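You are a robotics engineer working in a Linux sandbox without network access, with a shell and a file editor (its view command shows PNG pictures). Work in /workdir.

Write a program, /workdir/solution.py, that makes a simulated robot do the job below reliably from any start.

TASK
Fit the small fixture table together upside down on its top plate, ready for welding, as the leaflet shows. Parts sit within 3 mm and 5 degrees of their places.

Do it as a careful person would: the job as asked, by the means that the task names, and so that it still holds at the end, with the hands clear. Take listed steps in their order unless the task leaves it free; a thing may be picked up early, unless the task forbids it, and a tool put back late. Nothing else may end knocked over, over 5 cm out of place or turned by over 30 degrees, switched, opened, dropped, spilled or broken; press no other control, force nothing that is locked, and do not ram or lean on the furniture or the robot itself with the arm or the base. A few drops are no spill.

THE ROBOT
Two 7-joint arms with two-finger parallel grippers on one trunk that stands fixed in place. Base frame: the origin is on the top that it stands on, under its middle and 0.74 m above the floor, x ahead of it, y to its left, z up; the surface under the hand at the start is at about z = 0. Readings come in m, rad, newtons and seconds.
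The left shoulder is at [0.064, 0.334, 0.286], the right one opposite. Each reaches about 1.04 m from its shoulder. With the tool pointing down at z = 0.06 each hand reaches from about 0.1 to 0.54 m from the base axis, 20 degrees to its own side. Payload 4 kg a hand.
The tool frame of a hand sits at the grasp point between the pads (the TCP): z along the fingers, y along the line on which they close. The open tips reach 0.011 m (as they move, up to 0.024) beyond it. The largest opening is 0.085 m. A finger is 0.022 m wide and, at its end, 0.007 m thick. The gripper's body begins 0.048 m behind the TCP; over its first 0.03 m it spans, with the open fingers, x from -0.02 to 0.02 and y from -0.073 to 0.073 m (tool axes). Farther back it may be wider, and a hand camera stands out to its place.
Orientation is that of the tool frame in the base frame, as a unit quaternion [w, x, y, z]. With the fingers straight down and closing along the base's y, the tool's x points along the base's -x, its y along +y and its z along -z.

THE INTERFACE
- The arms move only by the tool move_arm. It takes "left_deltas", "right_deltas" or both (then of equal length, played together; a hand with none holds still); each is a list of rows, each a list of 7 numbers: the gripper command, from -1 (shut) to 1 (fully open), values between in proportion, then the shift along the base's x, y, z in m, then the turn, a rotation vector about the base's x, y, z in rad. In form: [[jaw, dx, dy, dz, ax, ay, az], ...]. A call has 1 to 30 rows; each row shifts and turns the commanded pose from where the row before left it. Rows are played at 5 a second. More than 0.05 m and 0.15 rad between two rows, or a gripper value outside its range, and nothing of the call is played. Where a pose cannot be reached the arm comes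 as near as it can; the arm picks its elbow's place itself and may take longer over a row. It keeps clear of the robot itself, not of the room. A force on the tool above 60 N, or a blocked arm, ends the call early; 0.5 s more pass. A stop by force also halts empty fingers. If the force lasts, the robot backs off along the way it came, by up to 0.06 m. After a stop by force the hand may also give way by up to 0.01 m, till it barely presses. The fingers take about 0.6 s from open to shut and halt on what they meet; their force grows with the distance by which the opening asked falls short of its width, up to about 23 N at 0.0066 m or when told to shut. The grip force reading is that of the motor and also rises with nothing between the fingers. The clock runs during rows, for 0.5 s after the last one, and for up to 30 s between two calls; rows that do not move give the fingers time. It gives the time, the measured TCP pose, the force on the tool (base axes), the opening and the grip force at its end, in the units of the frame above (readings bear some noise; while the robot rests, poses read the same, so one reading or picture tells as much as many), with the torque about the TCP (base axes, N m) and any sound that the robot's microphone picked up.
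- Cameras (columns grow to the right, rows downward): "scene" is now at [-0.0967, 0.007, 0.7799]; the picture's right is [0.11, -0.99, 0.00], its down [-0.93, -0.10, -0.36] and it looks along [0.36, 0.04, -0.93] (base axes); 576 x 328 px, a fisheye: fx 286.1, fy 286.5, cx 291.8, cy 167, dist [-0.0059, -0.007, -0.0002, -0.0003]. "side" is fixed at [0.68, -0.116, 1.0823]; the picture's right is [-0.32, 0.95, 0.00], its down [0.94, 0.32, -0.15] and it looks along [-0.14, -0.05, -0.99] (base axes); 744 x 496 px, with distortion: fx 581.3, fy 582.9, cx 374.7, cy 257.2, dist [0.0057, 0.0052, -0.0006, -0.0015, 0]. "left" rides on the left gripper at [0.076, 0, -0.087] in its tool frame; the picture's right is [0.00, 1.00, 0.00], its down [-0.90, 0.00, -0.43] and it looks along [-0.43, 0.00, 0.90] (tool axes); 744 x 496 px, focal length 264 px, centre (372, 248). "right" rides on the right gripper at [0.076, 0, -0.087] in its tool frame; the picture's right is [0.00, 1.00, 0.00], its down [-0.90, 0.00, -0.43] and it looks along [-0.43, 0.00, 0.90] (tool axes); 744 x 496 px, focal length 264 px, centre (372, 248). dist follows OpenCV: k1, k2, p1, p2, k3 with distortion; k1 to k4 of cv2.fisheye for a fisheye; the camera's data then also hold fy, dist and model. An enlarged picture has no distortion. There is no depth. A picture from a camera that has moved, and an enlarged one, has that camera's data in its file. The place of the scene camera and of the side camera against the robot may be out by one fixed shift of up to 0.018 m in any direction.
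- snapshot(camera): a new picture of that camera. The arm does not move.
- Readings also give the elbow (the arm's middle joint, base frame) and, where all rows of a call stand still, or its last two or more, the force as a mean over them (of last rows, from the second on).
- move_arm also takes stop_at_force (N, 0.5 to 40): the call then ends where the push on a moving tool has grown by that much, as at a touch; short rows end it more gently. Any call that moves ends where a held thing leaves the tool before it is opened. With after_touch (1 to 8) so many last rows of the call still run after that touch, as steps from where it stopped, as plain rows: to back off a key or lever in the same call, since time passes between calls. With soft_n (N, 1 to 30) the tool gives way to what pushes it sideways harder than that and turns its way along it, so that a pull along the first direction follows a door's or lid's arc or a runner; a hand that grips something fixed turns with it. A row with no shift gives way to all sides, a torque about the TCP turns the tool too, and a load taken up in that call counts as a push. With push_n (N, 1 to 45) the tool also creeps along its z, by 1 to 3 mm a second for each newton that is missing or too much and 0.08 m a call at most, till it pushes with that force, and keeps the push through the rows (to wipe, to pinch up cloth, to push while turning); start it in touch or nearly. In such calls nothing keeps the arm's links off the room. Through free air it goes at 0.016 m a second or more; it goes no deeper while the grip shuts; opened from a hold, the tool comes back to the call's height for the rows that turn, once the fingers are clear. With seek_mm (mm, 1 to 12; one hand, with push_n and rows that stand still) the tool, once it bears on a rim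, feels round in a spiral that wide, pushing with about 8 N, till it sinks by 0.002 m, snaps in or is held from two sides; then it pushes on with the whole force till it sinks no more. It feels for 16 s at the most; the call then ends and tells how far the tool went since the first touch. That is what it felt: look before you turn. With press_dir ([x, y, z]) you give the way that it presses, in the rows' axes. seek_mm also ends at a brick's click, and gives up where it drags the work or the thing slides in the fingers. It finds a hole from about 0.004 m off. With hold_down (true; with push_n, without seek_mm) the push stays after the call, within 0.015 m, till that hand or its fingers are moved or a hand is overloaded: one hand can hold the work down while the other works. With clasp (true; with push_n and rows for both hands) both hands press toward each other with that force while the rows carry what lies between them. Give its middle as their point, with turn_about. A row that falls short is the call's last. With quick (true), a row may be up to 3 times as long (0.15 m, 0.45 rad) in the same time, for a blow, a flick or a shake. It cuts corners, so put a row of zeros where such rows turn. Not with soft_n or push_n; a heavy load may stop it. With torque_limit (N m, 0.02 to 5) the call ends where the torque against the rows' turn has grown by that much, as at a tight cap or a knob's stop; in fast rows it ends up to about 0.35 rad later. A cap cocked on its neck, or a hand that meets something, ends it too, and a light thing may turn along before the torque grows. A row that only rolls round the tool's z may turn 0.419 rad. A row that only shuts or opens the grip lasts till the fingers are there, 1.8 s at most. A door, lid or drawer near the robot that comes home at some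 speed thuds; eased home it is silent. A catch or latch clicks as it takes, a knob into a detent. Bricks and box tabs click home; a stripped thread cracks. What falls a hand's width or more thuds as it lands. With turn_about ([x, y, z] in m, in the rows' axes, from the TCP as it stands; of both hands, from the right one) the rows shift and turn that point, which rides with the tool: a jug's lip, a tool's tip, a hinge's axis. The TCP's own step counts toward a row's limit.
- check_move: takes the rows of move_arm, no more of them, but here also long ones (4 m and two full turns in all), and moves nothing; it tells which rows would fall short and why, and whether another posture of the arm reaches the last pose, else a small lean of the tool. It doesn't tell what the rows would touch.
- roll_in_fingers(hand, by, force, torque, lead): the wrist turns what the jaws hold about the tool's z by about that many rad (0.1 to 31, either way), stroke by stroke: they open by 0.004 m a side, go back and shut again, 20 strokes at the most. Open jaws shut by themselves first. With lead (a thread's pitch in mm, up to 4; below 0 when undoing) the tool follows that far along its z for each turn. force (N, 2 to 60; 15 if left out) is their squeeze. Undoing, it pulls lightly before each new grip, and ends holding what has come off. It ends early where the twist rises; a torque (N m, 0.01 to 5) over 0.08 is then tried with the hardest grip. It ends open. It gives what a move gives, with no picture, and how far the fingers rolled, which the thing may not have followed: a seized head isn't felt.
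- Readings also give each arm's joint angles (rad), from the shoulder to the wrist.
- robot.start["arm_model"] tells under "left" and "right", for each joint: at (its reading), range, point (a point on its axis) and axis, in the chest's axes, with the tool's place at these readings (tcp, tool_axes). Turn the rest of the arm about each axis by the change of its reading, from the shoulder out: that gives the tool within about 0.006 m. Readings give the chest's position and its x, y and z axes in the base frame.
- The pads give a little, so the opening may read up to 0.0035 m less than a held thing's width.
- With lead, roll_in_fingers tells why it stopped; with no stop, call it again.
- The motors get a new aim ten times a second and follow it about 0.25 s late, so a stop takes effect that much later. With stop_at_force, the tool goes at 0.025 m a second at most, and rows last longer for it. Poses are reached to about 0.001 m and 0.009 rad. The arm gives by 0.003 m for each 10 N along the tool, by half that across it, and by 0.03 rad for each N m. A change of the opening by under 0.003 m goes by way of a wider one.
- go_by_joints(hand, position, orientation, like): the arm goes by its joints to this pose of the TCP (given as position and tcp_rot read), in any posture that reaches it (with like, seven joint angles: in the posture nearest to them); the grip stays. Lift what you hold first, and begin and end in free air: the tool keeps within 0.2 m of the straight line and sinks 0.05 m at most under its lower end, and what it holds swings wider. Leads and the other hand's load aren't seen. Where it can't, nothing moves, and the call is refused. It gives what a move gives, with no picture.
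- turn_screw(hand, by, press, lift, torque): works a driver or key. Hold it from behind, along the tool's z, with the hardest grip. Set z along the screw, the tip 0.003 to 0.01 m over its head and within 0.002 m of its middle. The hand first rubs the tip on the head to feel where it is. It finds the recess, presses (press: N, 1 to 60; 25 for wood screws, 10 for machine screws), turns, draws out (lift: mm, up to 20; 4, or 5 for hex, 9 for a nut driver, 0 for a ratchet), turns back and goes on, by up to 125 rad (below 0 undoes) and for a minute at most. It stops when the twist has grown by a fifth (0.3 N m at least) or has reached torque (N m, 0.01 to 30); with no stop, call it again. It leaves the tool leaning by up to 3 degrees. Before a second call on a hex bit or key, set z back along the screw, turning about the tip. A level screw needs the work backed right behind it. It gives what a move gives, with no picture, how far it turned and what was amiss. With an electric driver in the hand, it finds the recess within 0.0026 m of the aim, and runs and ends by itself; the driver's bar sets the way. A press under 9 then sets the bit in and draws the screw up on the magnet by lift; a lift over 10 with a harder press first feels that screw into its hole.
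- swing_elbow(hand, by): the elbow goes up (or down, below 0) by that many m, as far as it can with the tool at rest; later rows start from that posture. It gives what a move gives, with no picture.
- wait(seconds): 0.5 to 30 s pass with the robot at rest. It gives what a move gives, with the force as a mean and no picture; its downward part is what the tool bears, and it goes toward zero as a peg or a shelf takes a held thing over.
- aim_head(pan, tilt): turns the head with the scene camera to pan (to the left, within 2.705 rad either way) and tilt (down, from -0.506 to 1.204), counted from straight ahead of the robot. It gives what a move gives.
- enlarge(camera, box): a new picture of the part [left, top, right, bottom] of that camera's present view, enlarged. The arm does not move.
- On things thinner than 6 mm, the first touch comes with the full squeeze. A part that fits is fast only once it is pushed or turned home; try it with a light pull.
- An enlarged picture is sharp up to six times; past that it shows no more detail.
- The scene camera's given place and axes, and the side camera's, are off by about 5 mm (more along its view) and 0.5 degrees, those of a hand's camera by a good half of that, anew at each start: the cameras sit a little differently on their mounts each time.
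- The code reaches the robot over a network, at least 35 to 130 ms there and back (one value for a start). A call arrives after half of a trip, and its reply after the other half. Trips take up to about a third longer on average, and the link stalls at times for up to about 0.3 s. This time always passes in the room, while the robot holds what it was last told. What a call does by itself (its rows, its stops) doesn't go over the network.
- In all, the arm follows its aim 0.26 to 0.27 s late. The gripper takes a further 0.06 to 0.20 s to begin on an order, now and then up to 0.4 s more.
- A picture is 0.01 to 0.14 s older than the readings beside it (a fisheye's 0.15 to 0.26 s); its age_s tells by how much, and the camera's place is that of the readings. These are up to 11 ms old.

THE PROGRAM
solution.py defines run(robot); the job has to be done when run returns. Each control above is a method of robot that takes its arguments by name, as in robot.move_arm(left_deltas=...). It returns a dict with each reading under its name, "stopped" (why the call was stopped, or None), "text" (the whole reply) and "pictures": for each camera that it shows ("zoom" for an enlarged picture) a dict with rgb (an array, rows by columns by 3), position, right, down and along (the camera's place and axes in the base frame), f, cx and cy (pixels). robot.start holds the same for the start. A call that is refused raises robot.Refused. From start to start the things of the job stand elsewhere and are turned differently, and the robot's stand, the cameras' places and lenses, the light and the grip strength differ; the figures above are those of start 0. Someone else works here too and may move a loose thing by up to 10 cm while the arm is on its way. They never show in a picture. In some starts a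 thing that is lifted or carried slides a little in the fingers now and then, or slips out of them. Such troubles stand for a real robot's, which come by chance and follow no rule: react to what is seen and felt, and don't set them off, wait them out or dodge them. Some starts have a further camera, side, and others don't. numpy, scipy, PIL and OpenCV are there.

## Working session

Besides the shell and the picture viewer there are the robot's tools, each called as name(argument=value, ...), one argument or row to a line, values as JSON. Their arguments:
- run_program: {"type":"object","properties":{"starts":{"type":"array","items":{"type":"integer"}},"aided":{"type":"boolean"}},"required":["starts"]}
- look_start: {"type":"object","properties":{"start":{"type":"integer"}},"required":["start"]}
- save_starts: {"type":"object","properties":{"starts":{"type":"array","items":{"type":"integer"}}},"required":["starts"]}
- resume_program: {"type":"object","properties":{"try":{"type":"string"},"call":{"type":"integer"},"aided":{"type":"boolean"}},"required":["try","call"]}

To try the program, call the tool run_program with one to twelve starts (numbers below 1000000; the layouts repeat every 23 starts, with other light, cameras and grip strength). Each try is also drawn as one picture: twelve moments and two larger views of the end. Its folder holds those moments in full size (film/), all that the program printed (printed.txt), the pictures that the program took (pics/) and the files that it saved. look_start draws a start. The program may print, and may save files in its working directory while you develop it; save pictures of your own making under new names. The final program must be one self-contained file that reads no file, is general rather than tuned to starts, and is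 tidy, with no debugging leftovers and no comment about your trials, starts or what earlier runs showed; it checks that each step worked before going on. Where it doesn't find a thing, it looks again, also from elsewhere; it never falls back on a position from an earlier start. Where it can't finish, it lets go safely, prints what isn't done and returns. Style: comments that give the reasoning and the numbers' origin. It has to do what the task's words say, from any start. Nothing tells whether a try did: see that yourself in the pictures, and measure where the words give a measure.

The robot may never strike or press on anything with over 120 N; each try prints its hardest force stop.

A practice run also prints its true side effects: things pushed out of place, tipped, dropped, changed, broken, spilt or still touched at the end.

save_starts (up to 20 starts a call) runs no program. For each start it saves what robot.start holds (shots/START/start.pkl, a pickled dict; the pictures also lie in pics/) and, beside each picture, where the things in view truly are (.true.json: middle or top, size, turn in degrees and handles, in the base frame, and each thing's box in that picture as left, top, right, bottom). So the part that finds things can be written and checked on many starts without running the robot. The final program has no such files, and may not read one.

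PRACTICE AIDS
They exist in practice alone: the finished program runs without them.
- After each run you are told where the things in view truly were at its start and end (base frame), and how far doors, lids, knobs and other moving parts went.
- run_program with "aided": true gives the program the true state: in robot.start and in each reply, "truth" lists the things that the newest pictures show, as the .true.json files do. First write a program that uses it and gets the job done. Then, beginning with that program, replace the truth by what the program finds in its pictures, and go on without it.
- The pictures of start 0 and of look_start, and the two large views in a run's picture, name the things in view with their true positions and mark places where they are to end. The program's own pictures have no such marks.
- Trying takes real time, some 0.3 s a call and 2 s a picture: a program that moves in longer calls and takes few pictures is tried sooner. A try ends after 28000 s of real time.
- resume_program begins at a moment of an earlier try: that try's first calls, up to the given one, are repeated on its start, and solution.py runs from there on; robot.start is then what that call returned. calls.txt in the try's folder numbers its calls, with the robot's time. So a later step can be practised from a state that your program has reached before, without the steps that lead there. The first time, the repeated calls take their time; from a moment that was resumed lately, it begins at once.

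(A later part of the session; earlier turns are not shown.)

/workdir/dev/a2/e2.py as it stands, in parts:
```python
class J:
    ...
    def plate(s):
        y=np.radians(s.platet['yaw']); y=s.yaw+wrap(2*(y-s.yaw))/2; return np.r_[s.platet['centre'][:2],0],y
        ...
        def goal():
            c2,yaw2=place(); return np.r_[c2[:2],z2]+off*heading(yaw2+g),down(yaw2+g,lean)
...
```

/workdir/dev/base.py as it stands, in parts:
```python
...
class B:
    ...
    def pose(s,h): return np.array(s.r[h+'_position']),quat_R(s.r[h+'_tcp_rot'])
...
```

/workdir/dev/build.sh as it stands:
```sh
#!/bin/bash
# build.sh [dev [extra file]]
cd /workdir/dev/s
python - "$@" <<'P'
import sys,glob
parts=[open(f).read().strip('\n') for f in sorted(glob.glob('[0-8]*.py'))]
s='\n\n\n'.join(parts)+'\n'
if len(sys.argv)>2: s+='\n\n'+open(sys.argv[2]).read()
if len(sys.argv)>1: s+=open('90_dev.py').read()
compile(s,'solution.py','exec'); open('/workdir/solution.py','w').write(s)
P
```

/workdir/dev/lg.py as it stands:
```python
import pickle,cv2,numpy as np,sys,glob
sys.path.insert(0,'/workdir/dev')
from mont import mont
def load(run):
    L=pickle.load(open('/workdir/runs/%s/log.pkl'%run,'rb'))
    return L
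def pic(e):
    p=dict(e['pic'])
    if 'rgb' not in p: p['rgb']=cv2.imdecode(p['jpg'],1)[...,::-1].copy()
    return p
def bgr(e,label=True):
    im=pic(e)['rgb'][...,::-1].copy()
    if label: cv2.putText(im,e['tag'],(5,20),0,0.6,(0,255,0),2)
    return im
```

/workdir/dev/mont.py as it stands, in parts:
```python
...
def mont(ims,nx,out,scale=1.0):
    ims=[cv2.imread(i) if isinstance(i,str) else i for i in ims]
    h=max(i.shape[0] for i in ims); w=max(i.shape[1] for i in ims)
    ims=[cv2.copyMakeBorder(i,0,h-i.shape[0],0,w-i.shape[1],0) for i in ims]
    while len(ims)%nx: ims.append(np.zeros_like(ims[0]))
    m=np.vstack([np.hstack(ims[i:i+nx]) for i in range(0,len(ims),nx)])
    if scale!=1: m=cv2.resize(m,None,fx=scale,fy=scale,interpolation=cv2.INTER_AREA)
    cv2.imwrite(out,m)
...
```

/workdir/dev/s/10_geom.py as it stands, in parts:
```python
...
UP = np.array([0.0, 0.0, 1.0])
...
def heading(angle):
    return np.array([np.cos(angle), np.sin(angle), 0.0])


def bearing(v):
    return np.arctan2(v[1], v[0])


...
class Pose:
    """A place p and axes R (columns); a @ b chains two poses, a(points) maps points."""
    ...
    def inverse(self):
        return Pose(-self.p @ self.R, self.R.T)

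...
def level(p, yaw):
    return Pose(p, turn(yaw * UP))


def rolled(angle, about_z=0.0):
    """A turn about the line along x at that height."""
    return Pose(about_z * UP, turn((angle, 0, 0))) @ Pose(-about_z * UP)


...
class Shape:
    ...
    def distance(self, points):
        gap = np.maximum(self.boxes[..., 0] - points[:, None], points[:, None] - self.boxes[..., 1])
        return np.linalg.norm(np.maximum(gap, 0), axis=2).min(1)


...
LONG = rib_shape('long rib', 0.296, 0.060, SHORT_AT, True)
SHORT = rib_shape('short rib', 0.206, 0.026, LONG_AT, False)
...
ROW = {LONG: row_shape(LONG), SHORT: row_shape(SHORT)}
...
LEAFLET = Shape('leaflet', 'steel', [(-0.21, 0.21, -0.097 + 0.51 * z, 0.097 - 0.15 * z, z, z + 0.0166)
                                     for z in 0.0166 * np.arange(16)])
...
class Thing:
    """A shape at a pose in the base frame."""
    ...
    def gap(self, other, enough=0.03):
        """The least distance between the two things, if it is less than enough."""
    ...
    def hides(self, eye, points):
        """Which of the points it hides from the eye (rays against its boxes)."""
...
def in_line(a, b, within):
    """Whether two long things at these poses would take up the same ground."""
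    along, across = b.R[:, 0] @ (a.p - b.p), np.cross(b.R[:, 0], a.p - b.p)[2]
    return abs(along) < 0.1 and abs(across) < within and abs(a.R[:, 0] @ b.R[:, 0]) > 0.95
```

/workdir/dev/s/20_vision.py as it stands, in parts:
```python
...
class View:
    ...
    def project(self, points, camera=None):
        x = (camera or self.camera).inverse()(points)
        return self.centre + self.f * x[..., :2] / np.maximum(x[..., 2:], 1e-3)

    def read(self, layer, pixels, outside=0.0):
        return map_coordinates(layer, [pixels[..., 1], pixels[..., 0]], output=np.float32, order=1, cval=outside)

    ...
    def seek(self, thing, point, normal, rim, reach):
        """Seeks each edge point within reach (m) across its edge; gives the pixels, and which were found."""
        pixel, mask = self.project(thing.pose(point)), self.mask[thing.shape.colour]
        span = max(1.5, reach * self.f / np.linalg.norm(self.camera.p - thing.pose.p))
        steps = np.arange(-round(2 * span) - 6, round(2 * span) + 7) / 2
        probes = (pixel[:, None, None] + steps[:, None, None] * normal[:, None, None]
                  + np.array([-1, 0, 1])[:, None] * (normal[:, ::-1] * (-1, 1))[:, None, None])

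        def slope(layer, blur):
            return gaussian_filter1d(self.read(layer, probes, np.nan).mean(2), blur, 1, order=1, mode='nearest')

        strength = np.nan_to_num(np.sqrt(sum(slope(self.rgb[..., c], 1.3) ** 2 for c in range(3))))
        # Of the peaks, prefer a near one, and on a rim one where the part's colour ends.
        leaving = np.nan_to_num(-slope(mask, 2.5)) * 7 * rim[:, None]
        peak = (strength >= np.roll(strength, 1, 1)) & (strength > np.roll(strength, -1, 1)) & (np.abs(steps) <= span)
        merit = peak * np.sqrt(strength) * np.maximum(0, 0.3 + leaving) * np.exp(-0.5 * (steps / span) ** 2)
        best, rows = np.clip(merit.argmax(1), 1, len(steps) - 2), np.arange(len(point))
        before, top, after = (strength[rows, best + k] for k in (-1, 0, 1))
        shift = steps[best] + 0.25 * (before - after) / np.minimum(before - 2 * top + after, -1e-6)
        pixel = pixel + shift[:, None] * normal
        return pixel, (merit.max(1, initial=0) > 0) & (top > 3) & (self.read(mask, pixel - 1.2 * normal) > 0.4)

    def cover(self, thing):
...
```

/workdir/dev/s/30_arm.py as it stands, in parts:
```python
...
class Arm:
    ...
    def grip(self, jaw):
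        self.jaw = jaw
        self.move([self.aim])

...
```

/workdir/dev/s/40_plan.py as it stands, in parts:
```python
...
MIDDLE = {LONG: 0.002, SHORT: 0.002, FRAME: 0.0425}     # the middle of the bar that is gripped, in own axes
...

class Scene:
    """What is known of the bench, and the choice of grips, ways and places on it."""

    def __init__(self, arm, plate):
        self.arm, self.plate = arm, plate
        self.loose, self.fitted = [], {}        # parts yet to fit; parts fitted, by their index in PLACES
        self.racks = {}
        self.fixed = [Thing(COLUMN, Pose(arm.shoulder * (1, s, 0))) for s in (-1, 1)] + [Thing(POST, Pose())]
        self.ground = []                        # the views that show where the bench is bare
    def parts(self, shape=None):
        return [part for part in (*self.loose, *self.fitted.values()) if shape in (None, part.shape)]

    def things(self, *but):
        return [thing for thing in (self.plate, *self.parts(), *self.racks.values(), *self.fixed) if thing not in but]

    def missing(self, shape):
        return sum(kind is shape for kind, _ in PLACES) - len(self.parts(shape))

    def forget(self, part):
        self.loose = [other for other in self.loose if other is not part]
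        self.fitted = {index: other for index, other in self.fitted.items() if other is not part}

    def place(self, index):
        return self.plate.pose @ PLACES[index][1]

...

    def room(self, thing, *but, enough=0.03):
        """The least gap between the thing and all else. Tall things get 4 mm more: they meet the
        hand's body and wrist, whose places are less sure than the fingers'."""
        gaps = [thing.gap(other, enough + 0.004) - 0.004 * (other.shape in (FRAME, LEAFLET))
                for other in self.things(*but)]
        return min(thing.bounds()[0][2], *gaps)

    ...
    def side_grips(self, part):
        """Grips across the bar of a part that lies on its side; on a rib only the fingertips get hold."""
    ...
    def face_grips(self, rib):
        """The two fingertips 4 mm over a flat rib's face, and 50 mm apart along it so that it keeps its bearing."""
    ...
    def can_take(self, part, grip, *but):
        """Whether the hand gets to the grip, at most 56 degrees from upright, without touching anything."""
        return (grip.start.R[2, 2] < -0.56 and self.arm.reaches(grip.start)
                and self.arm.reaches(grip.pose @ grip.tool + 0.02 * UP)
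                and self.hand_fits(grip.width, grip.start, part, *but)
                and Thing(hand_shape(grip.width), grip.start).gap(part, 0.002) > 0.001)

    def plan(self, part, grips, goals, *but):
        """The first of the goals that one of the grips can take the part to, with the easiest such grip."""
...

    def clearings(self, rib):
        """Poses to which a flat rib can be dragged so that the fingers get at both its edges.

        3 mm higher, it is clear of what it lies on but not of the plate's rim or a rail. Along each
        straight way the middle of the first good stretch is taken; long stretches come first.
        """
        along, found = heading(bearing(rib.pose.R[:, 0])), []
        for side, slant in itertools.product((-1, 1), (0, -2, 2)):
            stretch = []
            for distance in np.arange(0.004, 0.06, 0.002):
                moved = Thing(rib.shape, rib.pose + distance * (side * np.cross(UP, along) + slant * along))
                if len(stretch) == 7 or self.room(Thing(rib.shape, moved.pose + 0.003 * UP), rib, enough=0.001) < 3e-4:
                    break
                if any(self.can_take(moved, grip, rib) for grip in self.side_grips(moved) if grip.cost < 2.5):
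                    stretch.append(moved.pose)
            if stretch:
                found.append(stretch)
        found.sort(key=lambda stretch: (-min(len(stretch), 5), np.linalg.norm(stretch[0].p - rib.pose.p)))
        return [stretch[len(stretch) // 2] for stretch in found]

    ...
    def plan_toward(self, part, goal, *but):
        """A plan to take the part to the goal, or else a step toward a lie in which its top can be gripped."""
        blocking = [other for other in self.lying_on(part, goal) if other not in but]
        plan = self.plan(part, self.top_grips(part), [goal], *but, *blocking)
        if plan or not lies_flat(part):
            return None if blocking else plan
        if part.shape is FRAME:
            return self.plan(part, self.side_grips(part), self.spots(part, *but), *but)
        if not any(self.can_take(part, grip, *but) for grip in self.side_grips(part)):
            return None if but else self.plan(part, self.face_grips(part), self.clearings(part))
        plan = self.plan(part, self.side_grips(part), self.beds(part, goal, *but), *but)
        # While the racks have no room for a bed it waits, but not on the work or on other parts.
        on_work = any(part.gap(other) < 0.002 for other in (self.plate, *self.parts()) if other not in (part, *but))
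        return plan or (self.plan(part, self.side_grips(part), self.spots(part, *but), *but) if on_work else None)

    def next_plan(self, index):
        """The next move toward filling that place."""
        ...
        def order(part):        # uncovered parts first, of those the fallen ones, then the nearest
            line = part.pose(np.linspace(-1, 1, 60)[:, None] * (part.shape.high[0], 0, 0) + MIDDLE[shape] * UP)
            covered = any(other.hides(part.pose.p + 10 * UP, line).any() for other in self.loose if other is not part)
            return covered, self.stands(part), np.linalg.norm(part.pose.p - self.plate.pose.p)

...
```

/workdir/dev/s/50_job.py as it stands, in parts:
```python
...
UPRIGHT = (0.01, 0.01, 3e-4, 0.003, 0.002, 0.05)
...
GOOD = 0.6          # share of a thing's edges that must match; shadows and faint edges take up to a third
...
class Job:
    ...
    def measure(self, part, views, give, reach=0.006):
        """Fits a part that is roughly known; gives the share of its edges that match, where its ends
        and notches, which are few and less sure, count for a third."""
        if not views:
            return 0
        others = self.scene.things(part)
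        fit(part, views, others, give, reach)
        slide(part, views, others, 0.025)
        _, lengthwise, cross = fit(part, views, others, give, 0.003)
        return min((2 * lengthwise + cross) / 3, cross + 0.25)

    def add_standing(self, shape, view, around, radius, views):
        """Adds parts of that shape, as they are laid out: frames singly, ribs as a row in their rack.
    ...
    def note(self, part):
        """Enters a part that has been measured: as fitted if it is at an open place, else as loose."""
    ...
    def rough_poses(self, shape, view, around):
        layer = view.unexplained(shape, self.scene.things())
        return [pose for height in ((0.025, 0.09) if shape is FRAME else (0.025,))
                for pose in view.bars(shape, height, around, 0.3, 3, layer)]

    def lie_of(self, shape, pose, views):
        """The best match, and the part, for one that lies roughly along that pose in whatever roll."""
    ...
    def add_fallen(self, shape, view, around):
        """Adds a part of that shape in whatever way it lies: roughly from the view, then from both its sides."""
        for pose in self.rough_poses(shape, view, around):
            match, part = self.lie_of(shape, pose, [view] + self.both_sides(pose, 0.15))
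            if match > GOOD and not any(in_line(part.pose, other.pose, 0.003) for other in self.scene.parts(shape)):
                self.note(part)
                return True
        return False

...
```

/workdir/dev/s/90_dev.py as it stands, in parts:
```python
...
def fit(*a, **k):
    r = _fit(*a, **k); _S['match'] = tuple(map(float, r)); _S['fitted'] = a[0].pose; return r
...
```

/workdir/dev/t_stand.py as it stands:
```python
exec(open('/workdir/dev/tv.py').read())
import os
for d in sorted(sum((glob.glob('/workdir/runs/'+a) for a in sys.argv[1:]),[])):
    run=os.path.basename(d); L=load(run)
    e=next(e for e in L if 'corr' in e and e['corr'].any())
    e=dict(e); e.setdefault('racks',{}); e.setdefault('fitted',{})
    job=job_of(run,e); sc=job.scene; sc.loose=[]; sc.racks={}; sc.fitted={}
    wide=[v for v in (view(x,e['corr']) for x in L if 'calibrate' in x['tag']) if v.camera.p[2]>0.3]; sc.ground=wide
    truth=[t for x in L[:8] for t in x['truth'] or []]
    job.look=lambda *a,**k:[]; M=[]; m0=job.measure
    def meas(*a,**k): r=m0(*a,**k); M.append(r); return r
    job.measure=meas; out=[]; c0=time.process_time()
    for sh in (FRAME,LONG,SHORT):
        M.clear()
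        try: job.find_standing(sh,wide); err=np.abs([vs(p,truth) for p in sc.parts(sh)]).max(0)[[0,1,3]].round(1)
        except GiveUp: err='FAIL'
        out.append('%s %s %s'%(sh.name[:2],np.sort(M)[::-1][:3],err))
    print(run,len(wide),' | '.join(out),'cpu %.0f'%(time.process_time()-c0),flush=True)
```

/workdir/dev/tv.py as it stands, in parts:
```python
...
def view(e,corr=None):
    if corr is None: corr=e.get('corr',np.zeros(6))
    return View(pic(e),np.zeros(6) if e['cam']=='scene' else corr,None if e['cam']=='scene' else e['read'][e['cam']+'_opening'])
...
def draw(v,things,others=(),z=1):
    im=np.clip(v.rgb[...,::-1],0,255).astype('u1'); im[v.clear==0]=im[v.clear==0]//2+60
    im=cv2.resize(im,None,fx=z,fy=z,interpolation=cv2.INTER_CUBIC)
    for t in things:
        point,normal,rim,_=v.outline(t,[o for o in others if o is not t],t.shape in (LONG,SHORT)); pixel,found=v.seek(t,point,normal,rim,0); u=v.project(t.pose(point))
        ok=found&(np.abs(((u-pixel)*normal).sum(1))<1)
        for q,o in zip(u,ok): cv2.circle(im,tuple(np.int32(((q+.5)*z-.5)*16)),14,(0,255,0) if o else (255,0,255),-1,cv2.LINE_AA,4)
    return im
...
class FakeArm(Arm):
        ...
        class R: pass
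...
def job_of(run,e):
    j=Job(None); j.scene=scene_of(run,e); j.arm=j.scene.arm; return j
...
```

```bash
cd /workdir; cat > dev/t_plan.py <<'E'
exec(open('/workdir/dev/tv.py').read())
def P(p): return '(%.3f %.3f %.3f y%.0f t%.0f)'%(*p.p,np.degrees(bearing(p.R[:,0])),np.degrees(np.arccos(np.clip(p.R[2,2],-1,1))))
def setup(run,k=-1):
    L=load(run); e=L[k]; job=job_of(run,e); sc=job.scene
    sc.ground=[v for v in (view(x,e['corr']) for x in L if 'calibrate' in x['tag']) if v.camera.p[2]>0.3]
    leaf=[t for t in sc.fixed if t.shape is LEAFLET]
    if leaf: job.arm.fence=leaf[0].pose@Pose((0,LEAFLET.high[1],0))
    return job,L
def play(sc,until=4,quiet=False):
    out=[]
    for n in range(30):
        idx=min(set(range(11))-set(sc.fitted))
        if idx>=until: return True,out
        c0=time.process_time(); pl=sc.next_plan(idx)
        if not pl: out.append('NO PLAN %d'%idx); quiet or print('  NO PLAN',idx,'cpu %.1f'%(time.process_time()-c0)); return False,out
        part=pl.part; fit_=np.linalg.norm(pl.goal.p-sc.place(idx).p)<0.001
        out.append(pl.grip.kind+('!' if fit_ else ''))
        quiet or print('  ',idx,part.shape.name,P(part.pose),pl.grip.kind,'cost %.1f'%pl.grip.cost,'->','PLACE' if fit_ else P(pl.goal),'cpu %.1f'%(time.process_time()-c0),flush=True)
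        sc.forget(part); part.pose=pl.goal
        if fit_: sc.fitted[idx]=part
        else: sc.loose.append(part)
    return False,out
if __name__=='__main__':
  for run in sys.argv[1:]:
    job,L=setup(run); sc=job.scene; print(run,[P(p.pose) for p in sc.parts(LONG)],sc.missing(LONG))
    if sc.missing(LONG):
        v=[view(x) for x in L[-3:]]; pose=job.rough_poses(LONG,v[0],sc.plate.pose.p)[0]; job.note(job.lie_of(LONG,pose,v)[1])
    play(sc)
E
python dev/t_plan.py 018_start9 018_start10 018_start2; tail -12 runs/018_start10/trace.txt | cut -c1-200
```

```text
018_start9 ['(0.818 0.175 0.023 y90 t1)', '(0.728 0.175 0.023 y90 t0)', '(0.773 0.175 0.023 y90 t1)'] 1
   0 long rib (0.502 0.133 0.007 y90 t90) side cost 0.0 -> (0.472 -0.017 0.002 y0 t90) cpu 0.2
   0 long rib (0.728 0.175 0.023 y90 t0) top cost 0.0 -> PLACE cpu 0.3
   1 long rib (0.472 -0.017 0.002 y0 t90) side cost 0.0 -> (0.728 0.175 0.020 y90 t90) cpu 0.2
   1 long rib (0.728 0.175 0.020 y90 t90) top cost 6.0 -> PLACE cpu 0.0
   2 long rib (0.773 0.175 0.023 y90 t1) top cost 0.4 -> PLACE cpu 0.2
   3 long rib (0.818 0.175 0.023 y90 t1) top cost 2.2 -> PLACE cpu 0.1
018_start10 ['(0.447 0.220 -0.000 y0 t90)', '(0.451 0.078 0.021 y-0 t0)', '(0.451 0.191 0.021 y-0 t0)', '(0.451 0.042 0.021 y-0 t0)'] 0
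  NO PLAN 3 cpu 1.3
018_start2 ['(0.642 0.172 0.005 y92 t99)', '(0.450 0.078 0.021 y0 t0)', '(0.450 0.191 0.021 y0 t0)', '(0.450 0.042 0.021 y0 t0)'] 0
  NO PLAN 3 cpu 2.3
 386.6 c71 #220        move ['push_n'] pos-aim [-0.4 -1.2 -2.3] z 32.9 F [-4.1  0.6 -1.8] o 4.0  
 386.6 c71 #220     < work_home True vs truth [-0.1  0.6 -0.1] yaw 0.0 tilt 0.3/0
 386.6 c71 #220    < seat True 
 386.6 c71 #220    > let_go 0.02
 393.6 c71 #225     picture 48
 393.6 c71 #225    < track_plate True 0.81 0.90 0.73 plate@(0.4503 0.1343 0.0022 y0.0 t0) vs truth [-0.3  0.7 -0.8] yaw 0.0 tilt 0.0/0 [ 0.9  0.9 10.1]
 393.6 c71 #225    > check_parts x1
 393.6 c71 #225   > advance 3
 393.6 c72 #225    ! advance GiveUp('no long rib can be gripped') []
 393.6 c72 #225   ! assemble GiveUp('no long rib can be gripped') 
 393.6 c72 #225  > withdraw
 395.9 c72 #226  END
```

```bash
cd /workdir; cat > /tmp/t7.py <<'E'
exec(open('/workdir/dev/tv.py').read())
L=load('018_start8'); e=next(e for e in L if 'corr' in e and e['corr'].any())
truth=[t for t in L[1]['truth'] if t['name']=='short rib']; print(truth[0]['centre'])
c=np.mean([t['centre'] for t in truth],0); row=Thing(ROW[SHORT],level(c,np.radians(truth[0]['yaw'])))
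ims=[]
for x in L[1:5]:
    v=view(x,e['corr']); print(fit(Thing(row.shape,row.pose),[v],[],UPRIGHT,0.002))
    im=draw(v,[row],[],3); c=np.int32(v.project(row.pose.p)*3); a=max(0,c[1]-250); b=max(0,c[0]-300); ims.append(im[a:a+500,b:b+600])
L=load('018_start10'); print([(t['centre'],t['tilt']) for t in L[-1]['truth'] if t['name']=='long rib'])
ims.append(bgr(L[-1])[:500,70:670])
v=view(load('018_start8')[3],e['corr']); m=cv2.resize(np.uint8(v.mask['steel']*255),None,fx=3,fy=3); c=np.int32(v.project(row.pose.p)*3); a=max(0,c[1]-250); b=max(0,c[0]-300); ims.append(np.dstack([m[a:a+500,b:b+600]]*3))
mont(ims,3,'/tmp/a.png')
E
python /tmp/t7.py; grep -n 'measure\|doubt\|confirm' runs/018_start10/trace.txt | tail -8 | cut -c1-200
```

```text
[0.217, 0.135, 0.024]
Match(overall=np.float64(0.5369127516778524), lengthwise=np.float64(0.7395348837209302), cross=np.float64(0.26031746031746034))
Match(overall=np.float64(0.5562770562770563), lengthwise=np.float64(0.6995884773662552), cross=np.float64(0.3972602739726027))
Match(overall=np.float64(0.511204481792717), lengthwise=np.float64(0.7013888888888888), cross=np.float64(0.2198581560283688))
Match(overall=np.float64(0.5230125523012552), lengthwise=np.float64(0.6990521327014217), cross=np.float64(0.2711864406779661))
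[([0.45, 0.043, 0.021], 0), ([0.45, 0.192, 0.021], 0), ([0.45, 0.101, 0.007], 90), ([0.45, 0.078, 0.021], 0)]
87: 132.8 c28 #71     < measure 0.50 long rib@(0.4474 0.0874 0.0330 y0.1 t7) vs truth [-2.6 -0.6  8. ] yaw 0.1 tilt 7.1/0 0.50 0.52 0.47
113: 207.6 c54 #110     < measure 0.57 long rib@(0.4493 0.2198 0.0017 y0.4 t92) vs truth [ -0.7 131.8 -23.3] yaw 0.4 tilt 91.6/0 0.56 0.67 0.36
126: 243.8 c64 #128     < measure 0.96 long rib@(0.4469 0.2203 -0.0002 y0.1 t90) vs truth [ -3.1 132.3 -25.2] yaw 0.1 tilt 90.3/0 0.96 0.97 0.93
127: 243.8 c64 #128     < measure 0.71 long rib@(0.4488 0.2200 -0.0008 y0.3 t83) vs truth [ -1.2 132.  -25.8] yaw 0.3 tilt 83.1/0 0.84 0.96 0.46
134: 250.8 c66 #131     < measure 1.00 leg frame@(0.5471 0.3192 0.0579 y162.0 t0) vs truth [-0.3  0.7 -0.1] yaw -0.0 tilt 0.1/0 1.00 1.00 1.00
146: 269.0 c67 #142     < measure 1.00 long rib@(0.7276 0.1744 0.0239 y90.0 t1) vs truth [ 0.6 -0.4 -0.1] yaw -0.0 tilt 0.6/0 1.00 1.00 1.00
174: 317.1 c69 #172     < measure 0.81 long rib@(0.7730 0.1746 0.0240 y90.0 t1) vs truth [0.4 1.  0. ] yaw -0.0 tilt 0.5/0 0.80 0.86 0.69
209: 369.1 c70 #208     < measure 0.86 long rib@(0.8176 0.1743 0.0239 y90.0 t0) vs truth [ 0.7  0.6 -0.1] yaw -0.0 tilt 0.1/0 0.85 0.92 0.75
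```

View /tmp/a.png

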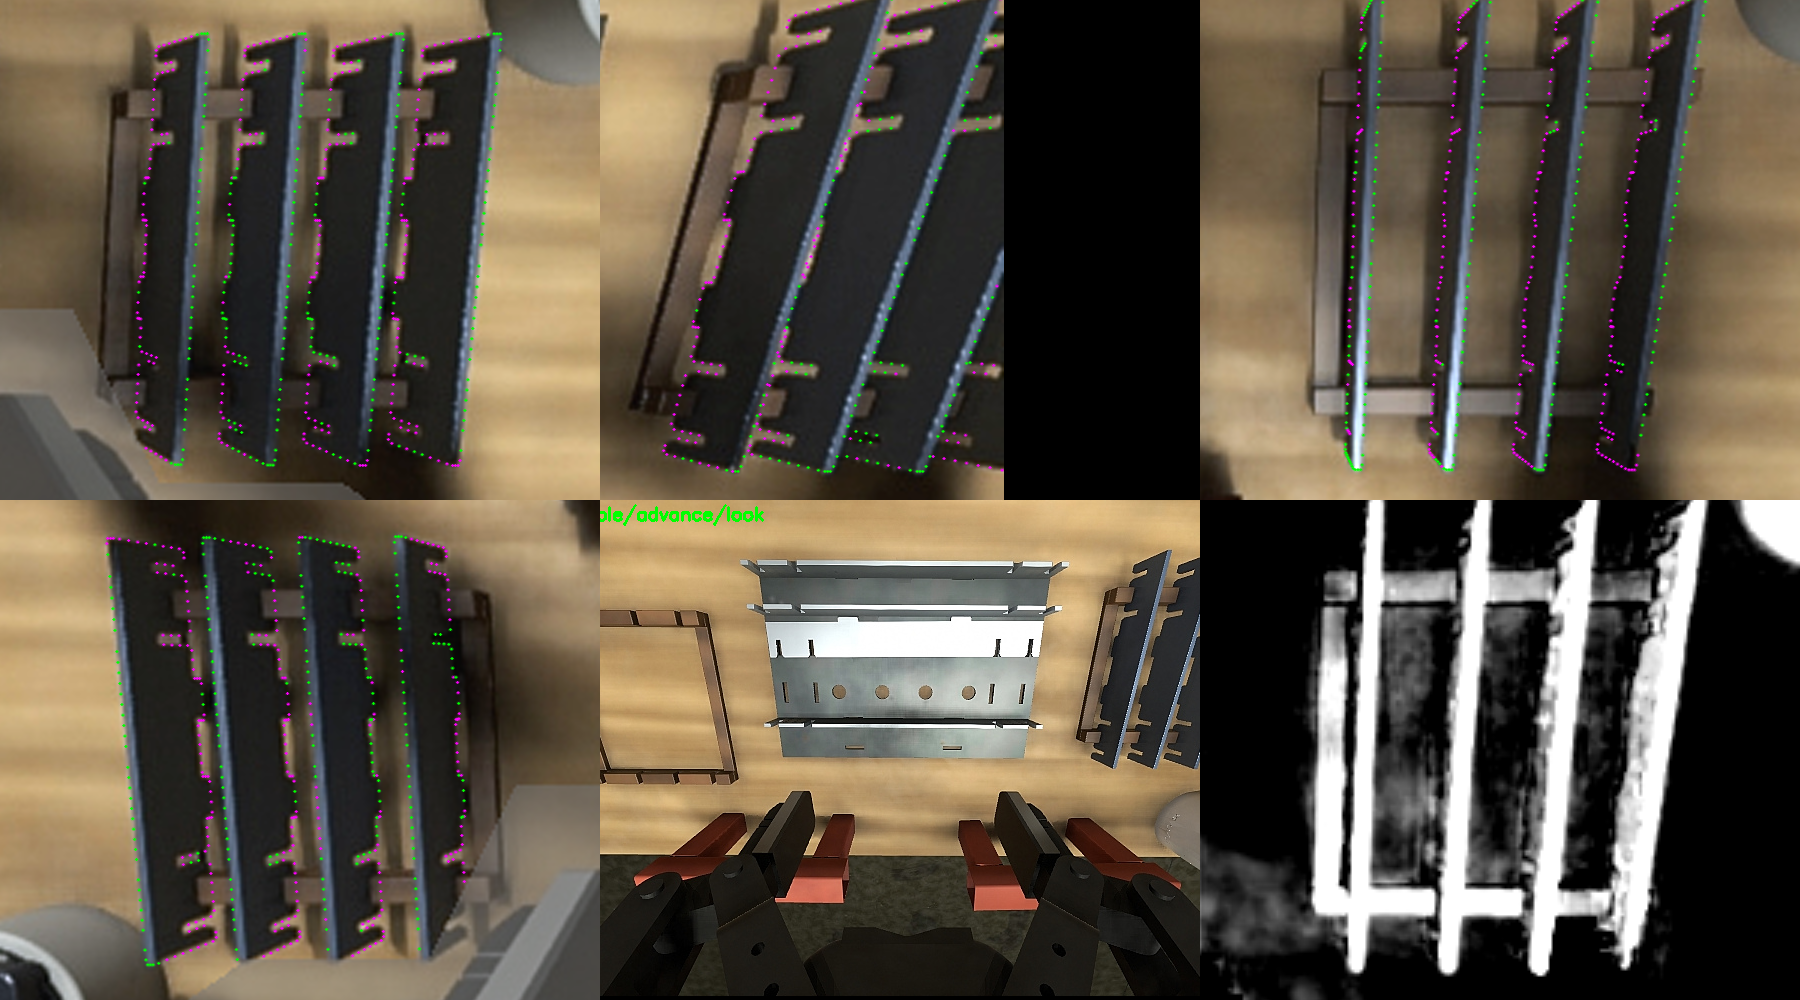

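```bash
cd /workdir; cat > dev/ed.py <<'E'
def sub(name,old,new,count=1):
    import glob
    path=name if '/' in name else glob.glob('/workdir/dev/s/*%s*'%name)[0]
    s=open(path).read(); assert s.count(old)>=1,(path,old); open(path,'w').write(s.replace(old,new,count))
E
python - <<'E'
exec(open('/workdir/dev/ed.py').read())
sub('vision','''        return pixel, (merit.max(1, initial=0) > 0) & (top > 3) & (self.read(mask, pixel - 1.2 * normal) > 0.4)
''','''        # Just inside the edge there must be the part's colour, unless that face is too dark to show any.
        inside, outside = (self.read(self.rgb[..., 1], pixel + side * normal) for side in (-1.2, 1.2))
        fits = (self.read(mask, pixel - 1.2 * normal) > 0.4) | (inside < np.minimum(80, 0.7 * outside))
        return pixel, (merit.max(1, initial=0) > 0) & (top > 3) & fits
''')
sub('job','''        _, lengthwise, cross = fit(part, views, others, give, 0.003)
        return min(''','''        _, lengthwise, cross = fit(part, views, others, give, 0.003)
        if part.shape in MIDDLE and self.scene.buried(part):
            return 0
        return min(''')
sub('job','''            if match > GOOD and not any(in_line(part.pose, other.pose, 0.003) for other in self.scene.parts(shape)):
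''','''            if match > GOOD:
''')
sub('plan','''    def room(self,''','''    def buried(self, part):
        """Whether a third of the part's spine would be inside the bench or another thing."""
        spine = spine_of(part)
        inside = [other.shape.distance(other.pose.inverse()(spine)) == 0 for other in self.things(part)
                  if other not in self.fixed]
        return np.mean(np.any([spine[:, 2] < 0, *inside], axis=0)) > 0.33

    def room(self,''')
sub('plan','''class Scene:''','''def spine_of(part):
    """Points along the middle of the part's bar."""
    return part.pose(np.linspace(-1, 1, 60)[:, None] * (part.shape.high[0], 0, 0) + MIDDLE[part.shape] * UP)


class Scene:''')
sub('plan','''            line = part.pose(np.linspace(-1, 1, 60)[:, None] * (part.shape.high[0], 0, 0) + MIDDLE[shape] * UP)
            covered = any(other.hides(part.pose.p + 10 * UP, line).any() for other in self.loose if other is not part)
''','''            above, spine = part.pose.p + 10 * UP, spine_of(part)
            covered = any(other.hides(above, spine).any() for other in self.loose if other is not part)
''')
E
python dev/t_stand.py '018_start8' '018_start22' '018_start1' '018_start0'
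cat > /tmp/t8.py <<'E'
__name__='x'
exec(open('/workdir/dev/t_plan.py').read())
job,L=setup('018_start2'); sc=job.scene; rib=[p for p in sc.loose if p.shape is LONG][0]
print(rib.pose.p,rib.pose.R, sc.racks[LONG].pose.p, sc.plate.pose.p)
print('side',sum(sc.can_take(rib,g) for g in sc.side_grips(rib)),'face',sum(sc.can_take(rib,g) for g in sc.face_grips(rib)))
along=heading(bearing(rib.pose.R[:,0]))
for d in np.arange(0,0.024,0.002):
    m=Thing(LONG,rib.pose+d*np.cross(UP,along)); print(d.round(3),m.pose.p,'room %.4f'%sc.room(Thing(LONG,m.pose+0.003*UP),rib,enough=0.001),[round(g.cost,1) for g in sc.side_grips(m) if sc.can_take(m,g,rib)][:5])
E
python /tmp/t8.py
```

```text
018_start0 3 le [0.91 0.91] [0.5 1.2 0.3] | lo [0.86 0.7  0.63] [1.3 0.8 0. ] | sh [0.93 0.73 0.71] [1.3 0.6 0. ] cpu 7
018_start1 4 le [0.96 0.94] [0.5 0.5 0.4] | lo [0.88 0.69 0.46] [0.2 0.7 0. ] | sh [0.94 0.74 0.72] [0.4 0.9 0. ] cpu 11
018_start22 4 le [0.95 0.88 0.31] [0.4 0.7 0.5] | lo [0.87 0.69 0.46] [0.2 0.8 0. ] | sh [0.93 0.72] [0.2 1.3 0. ] cpu 11
018_start8 4 le [0.96 0.89 0.3 ] [0.1 0.6 0.4] | lo [0.87 0.67 0.66] [0.2 0.5 0.1] | sh [0.83 0.65 0.46] [0.5 0.5 0.1] cpu 12
[0.64 0.17 0.  ] [[-0.04  0.15 -0.99]
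 [ 1.    0.   -0.04]
 [-0.   -0.99 -0.15]] [0.75 0.17 0.  ] [0.45 0.13 0.  ]
side 0 face 60
0.0 [0.64 0.17 0.  ] room -0.0027 []
0.002 [0.64 0.17 0.  ] room -0.0040 []
0.004 [0.64 0.17 0.  ] room -0.0040 []
0.006 [0.64 0.17 0.  ] room -0.0040 [np.float64(2.8), np.float64(3.8), np.float64(2.2), np.float64(3.2), np.float64(2.8)]
0.008 [0.63 0.17 0.  ] room -0.0040 [np.float64(3.4), np.float64(1.6), np.float64(2.8), np.float64(2.6), np.float64(1.0)]
0.01 [0.63 0.17 0.  ] room -0.0040 [np.float64(3.4), np.float64(4.4), np.float64(2.8), np.float64(3.8), np.float64(2.2)]
0.012 [0.63 0.17 0.  ] room -0.0040 [np.float64(4.4), np.float64(5.0), np.float64(5.6), np.float64(5.6), np.float64(5.0)]
0.014 [0.63 0.17 0.  ] room -0.0040 []
0.016 [0.63 0.17 0.  ] room -0.0040 []
0.018 [0.62 0.17 0.  ] room -0.0040 []
0.02 [0.62 0.17 0.  ] room -0.0040 []
0.022 [0.62 0.17 0.  ] room -0.0040 []
```

```bash
cd /workdir; python - <<'E'
exec(open('/workdir/dev/ed.py').read())
sub('plan','''    def clearings(self, rib):''','''    def clearings(self, rib, *but):''')
sub('plan','''                if len(stretch) == 7 or self.room(Thing(rib.shape, moved.pose + 0.003 * UP), rib, enough=0.001) < 3e-4:
                    break
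                if any(self.can_take(moved, grip, rib) for grip in self.side_grips(moved) if grip.cost < 2.5):
''','''                raised = Thing(rib.shape, moved.pose + 0.003 * UP)
                if len(stretch) == 7 or any(raised.gap(other, 0.001) == 0 for other in self.things(rib, *but)):
                    break
                if any(self.can_take(moved, grip, rib, *but) for grip in self.side_grips(moved) if grip.cost < 3):
''')
sub('plan','''            return None if but else self.plan(part, self.face_grips(part), self.clearings(part))
''','''            return self.plan(part, self.face_grips(part), self.clearings(part, *but), *but)
''')
E
cat > /tmp/t9.py <<'E'
__name__='x'
exec(open('/workdir/dev/t_plan.py').read())
job,L=setup('018_start2'); play(job.scene)
job,L=setup('018_start10'); sc=job.scene; rib=[p for p in sc.loose if p.shape is LONG][0]
rib.pose=level((0.45,0.101,0.007),0)@rolled(-np.pi/2); print(rib.pose((0,0,0.02))); play(sc)
E
python /tmp/t9.py
```

```text
   3 leg frame (0.528 0.341 0.058 y163 t0) top cost 0.0 -> (0.483 0.341 0.058 y0 t0) cpu 3.5
   3 long rib (0.642 0.172 0.005 y92 t99) face cost 0.0 -> (0.634 0.172 0.005 y-88 t99) cpu 2.5
   3 long rib (0.634 0.172 0.005 y-88 t99) side cost 1.0 -> (0.750 0.174 0.020 y-90 t90) cpu 0.1
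   3 long rib (0.750 0.174 0.020 y-90 t90) top cost 7.0 -> PLACE cpu 0.0
[0.45 0.12 0.01]
   3 long rib (0.450 0.101 0.007 y0 t90) face cost 0.0 -> (0.450 0.123 0.007 y180 t90) cpu 2.7
   3 long rib (0.450 0.123 0.007 y180 t90) side cost 0.0 -> (0.750 0.174 0.020 y90 t90) cpu 0.1
   3 long rib (0.750 0.174 0.020 y90 t90) top cost 7.0 -> PLACE cpu 0.0
```

```bash
cd /workdir; dev/build.sh dev
```

```text
(no output)
```

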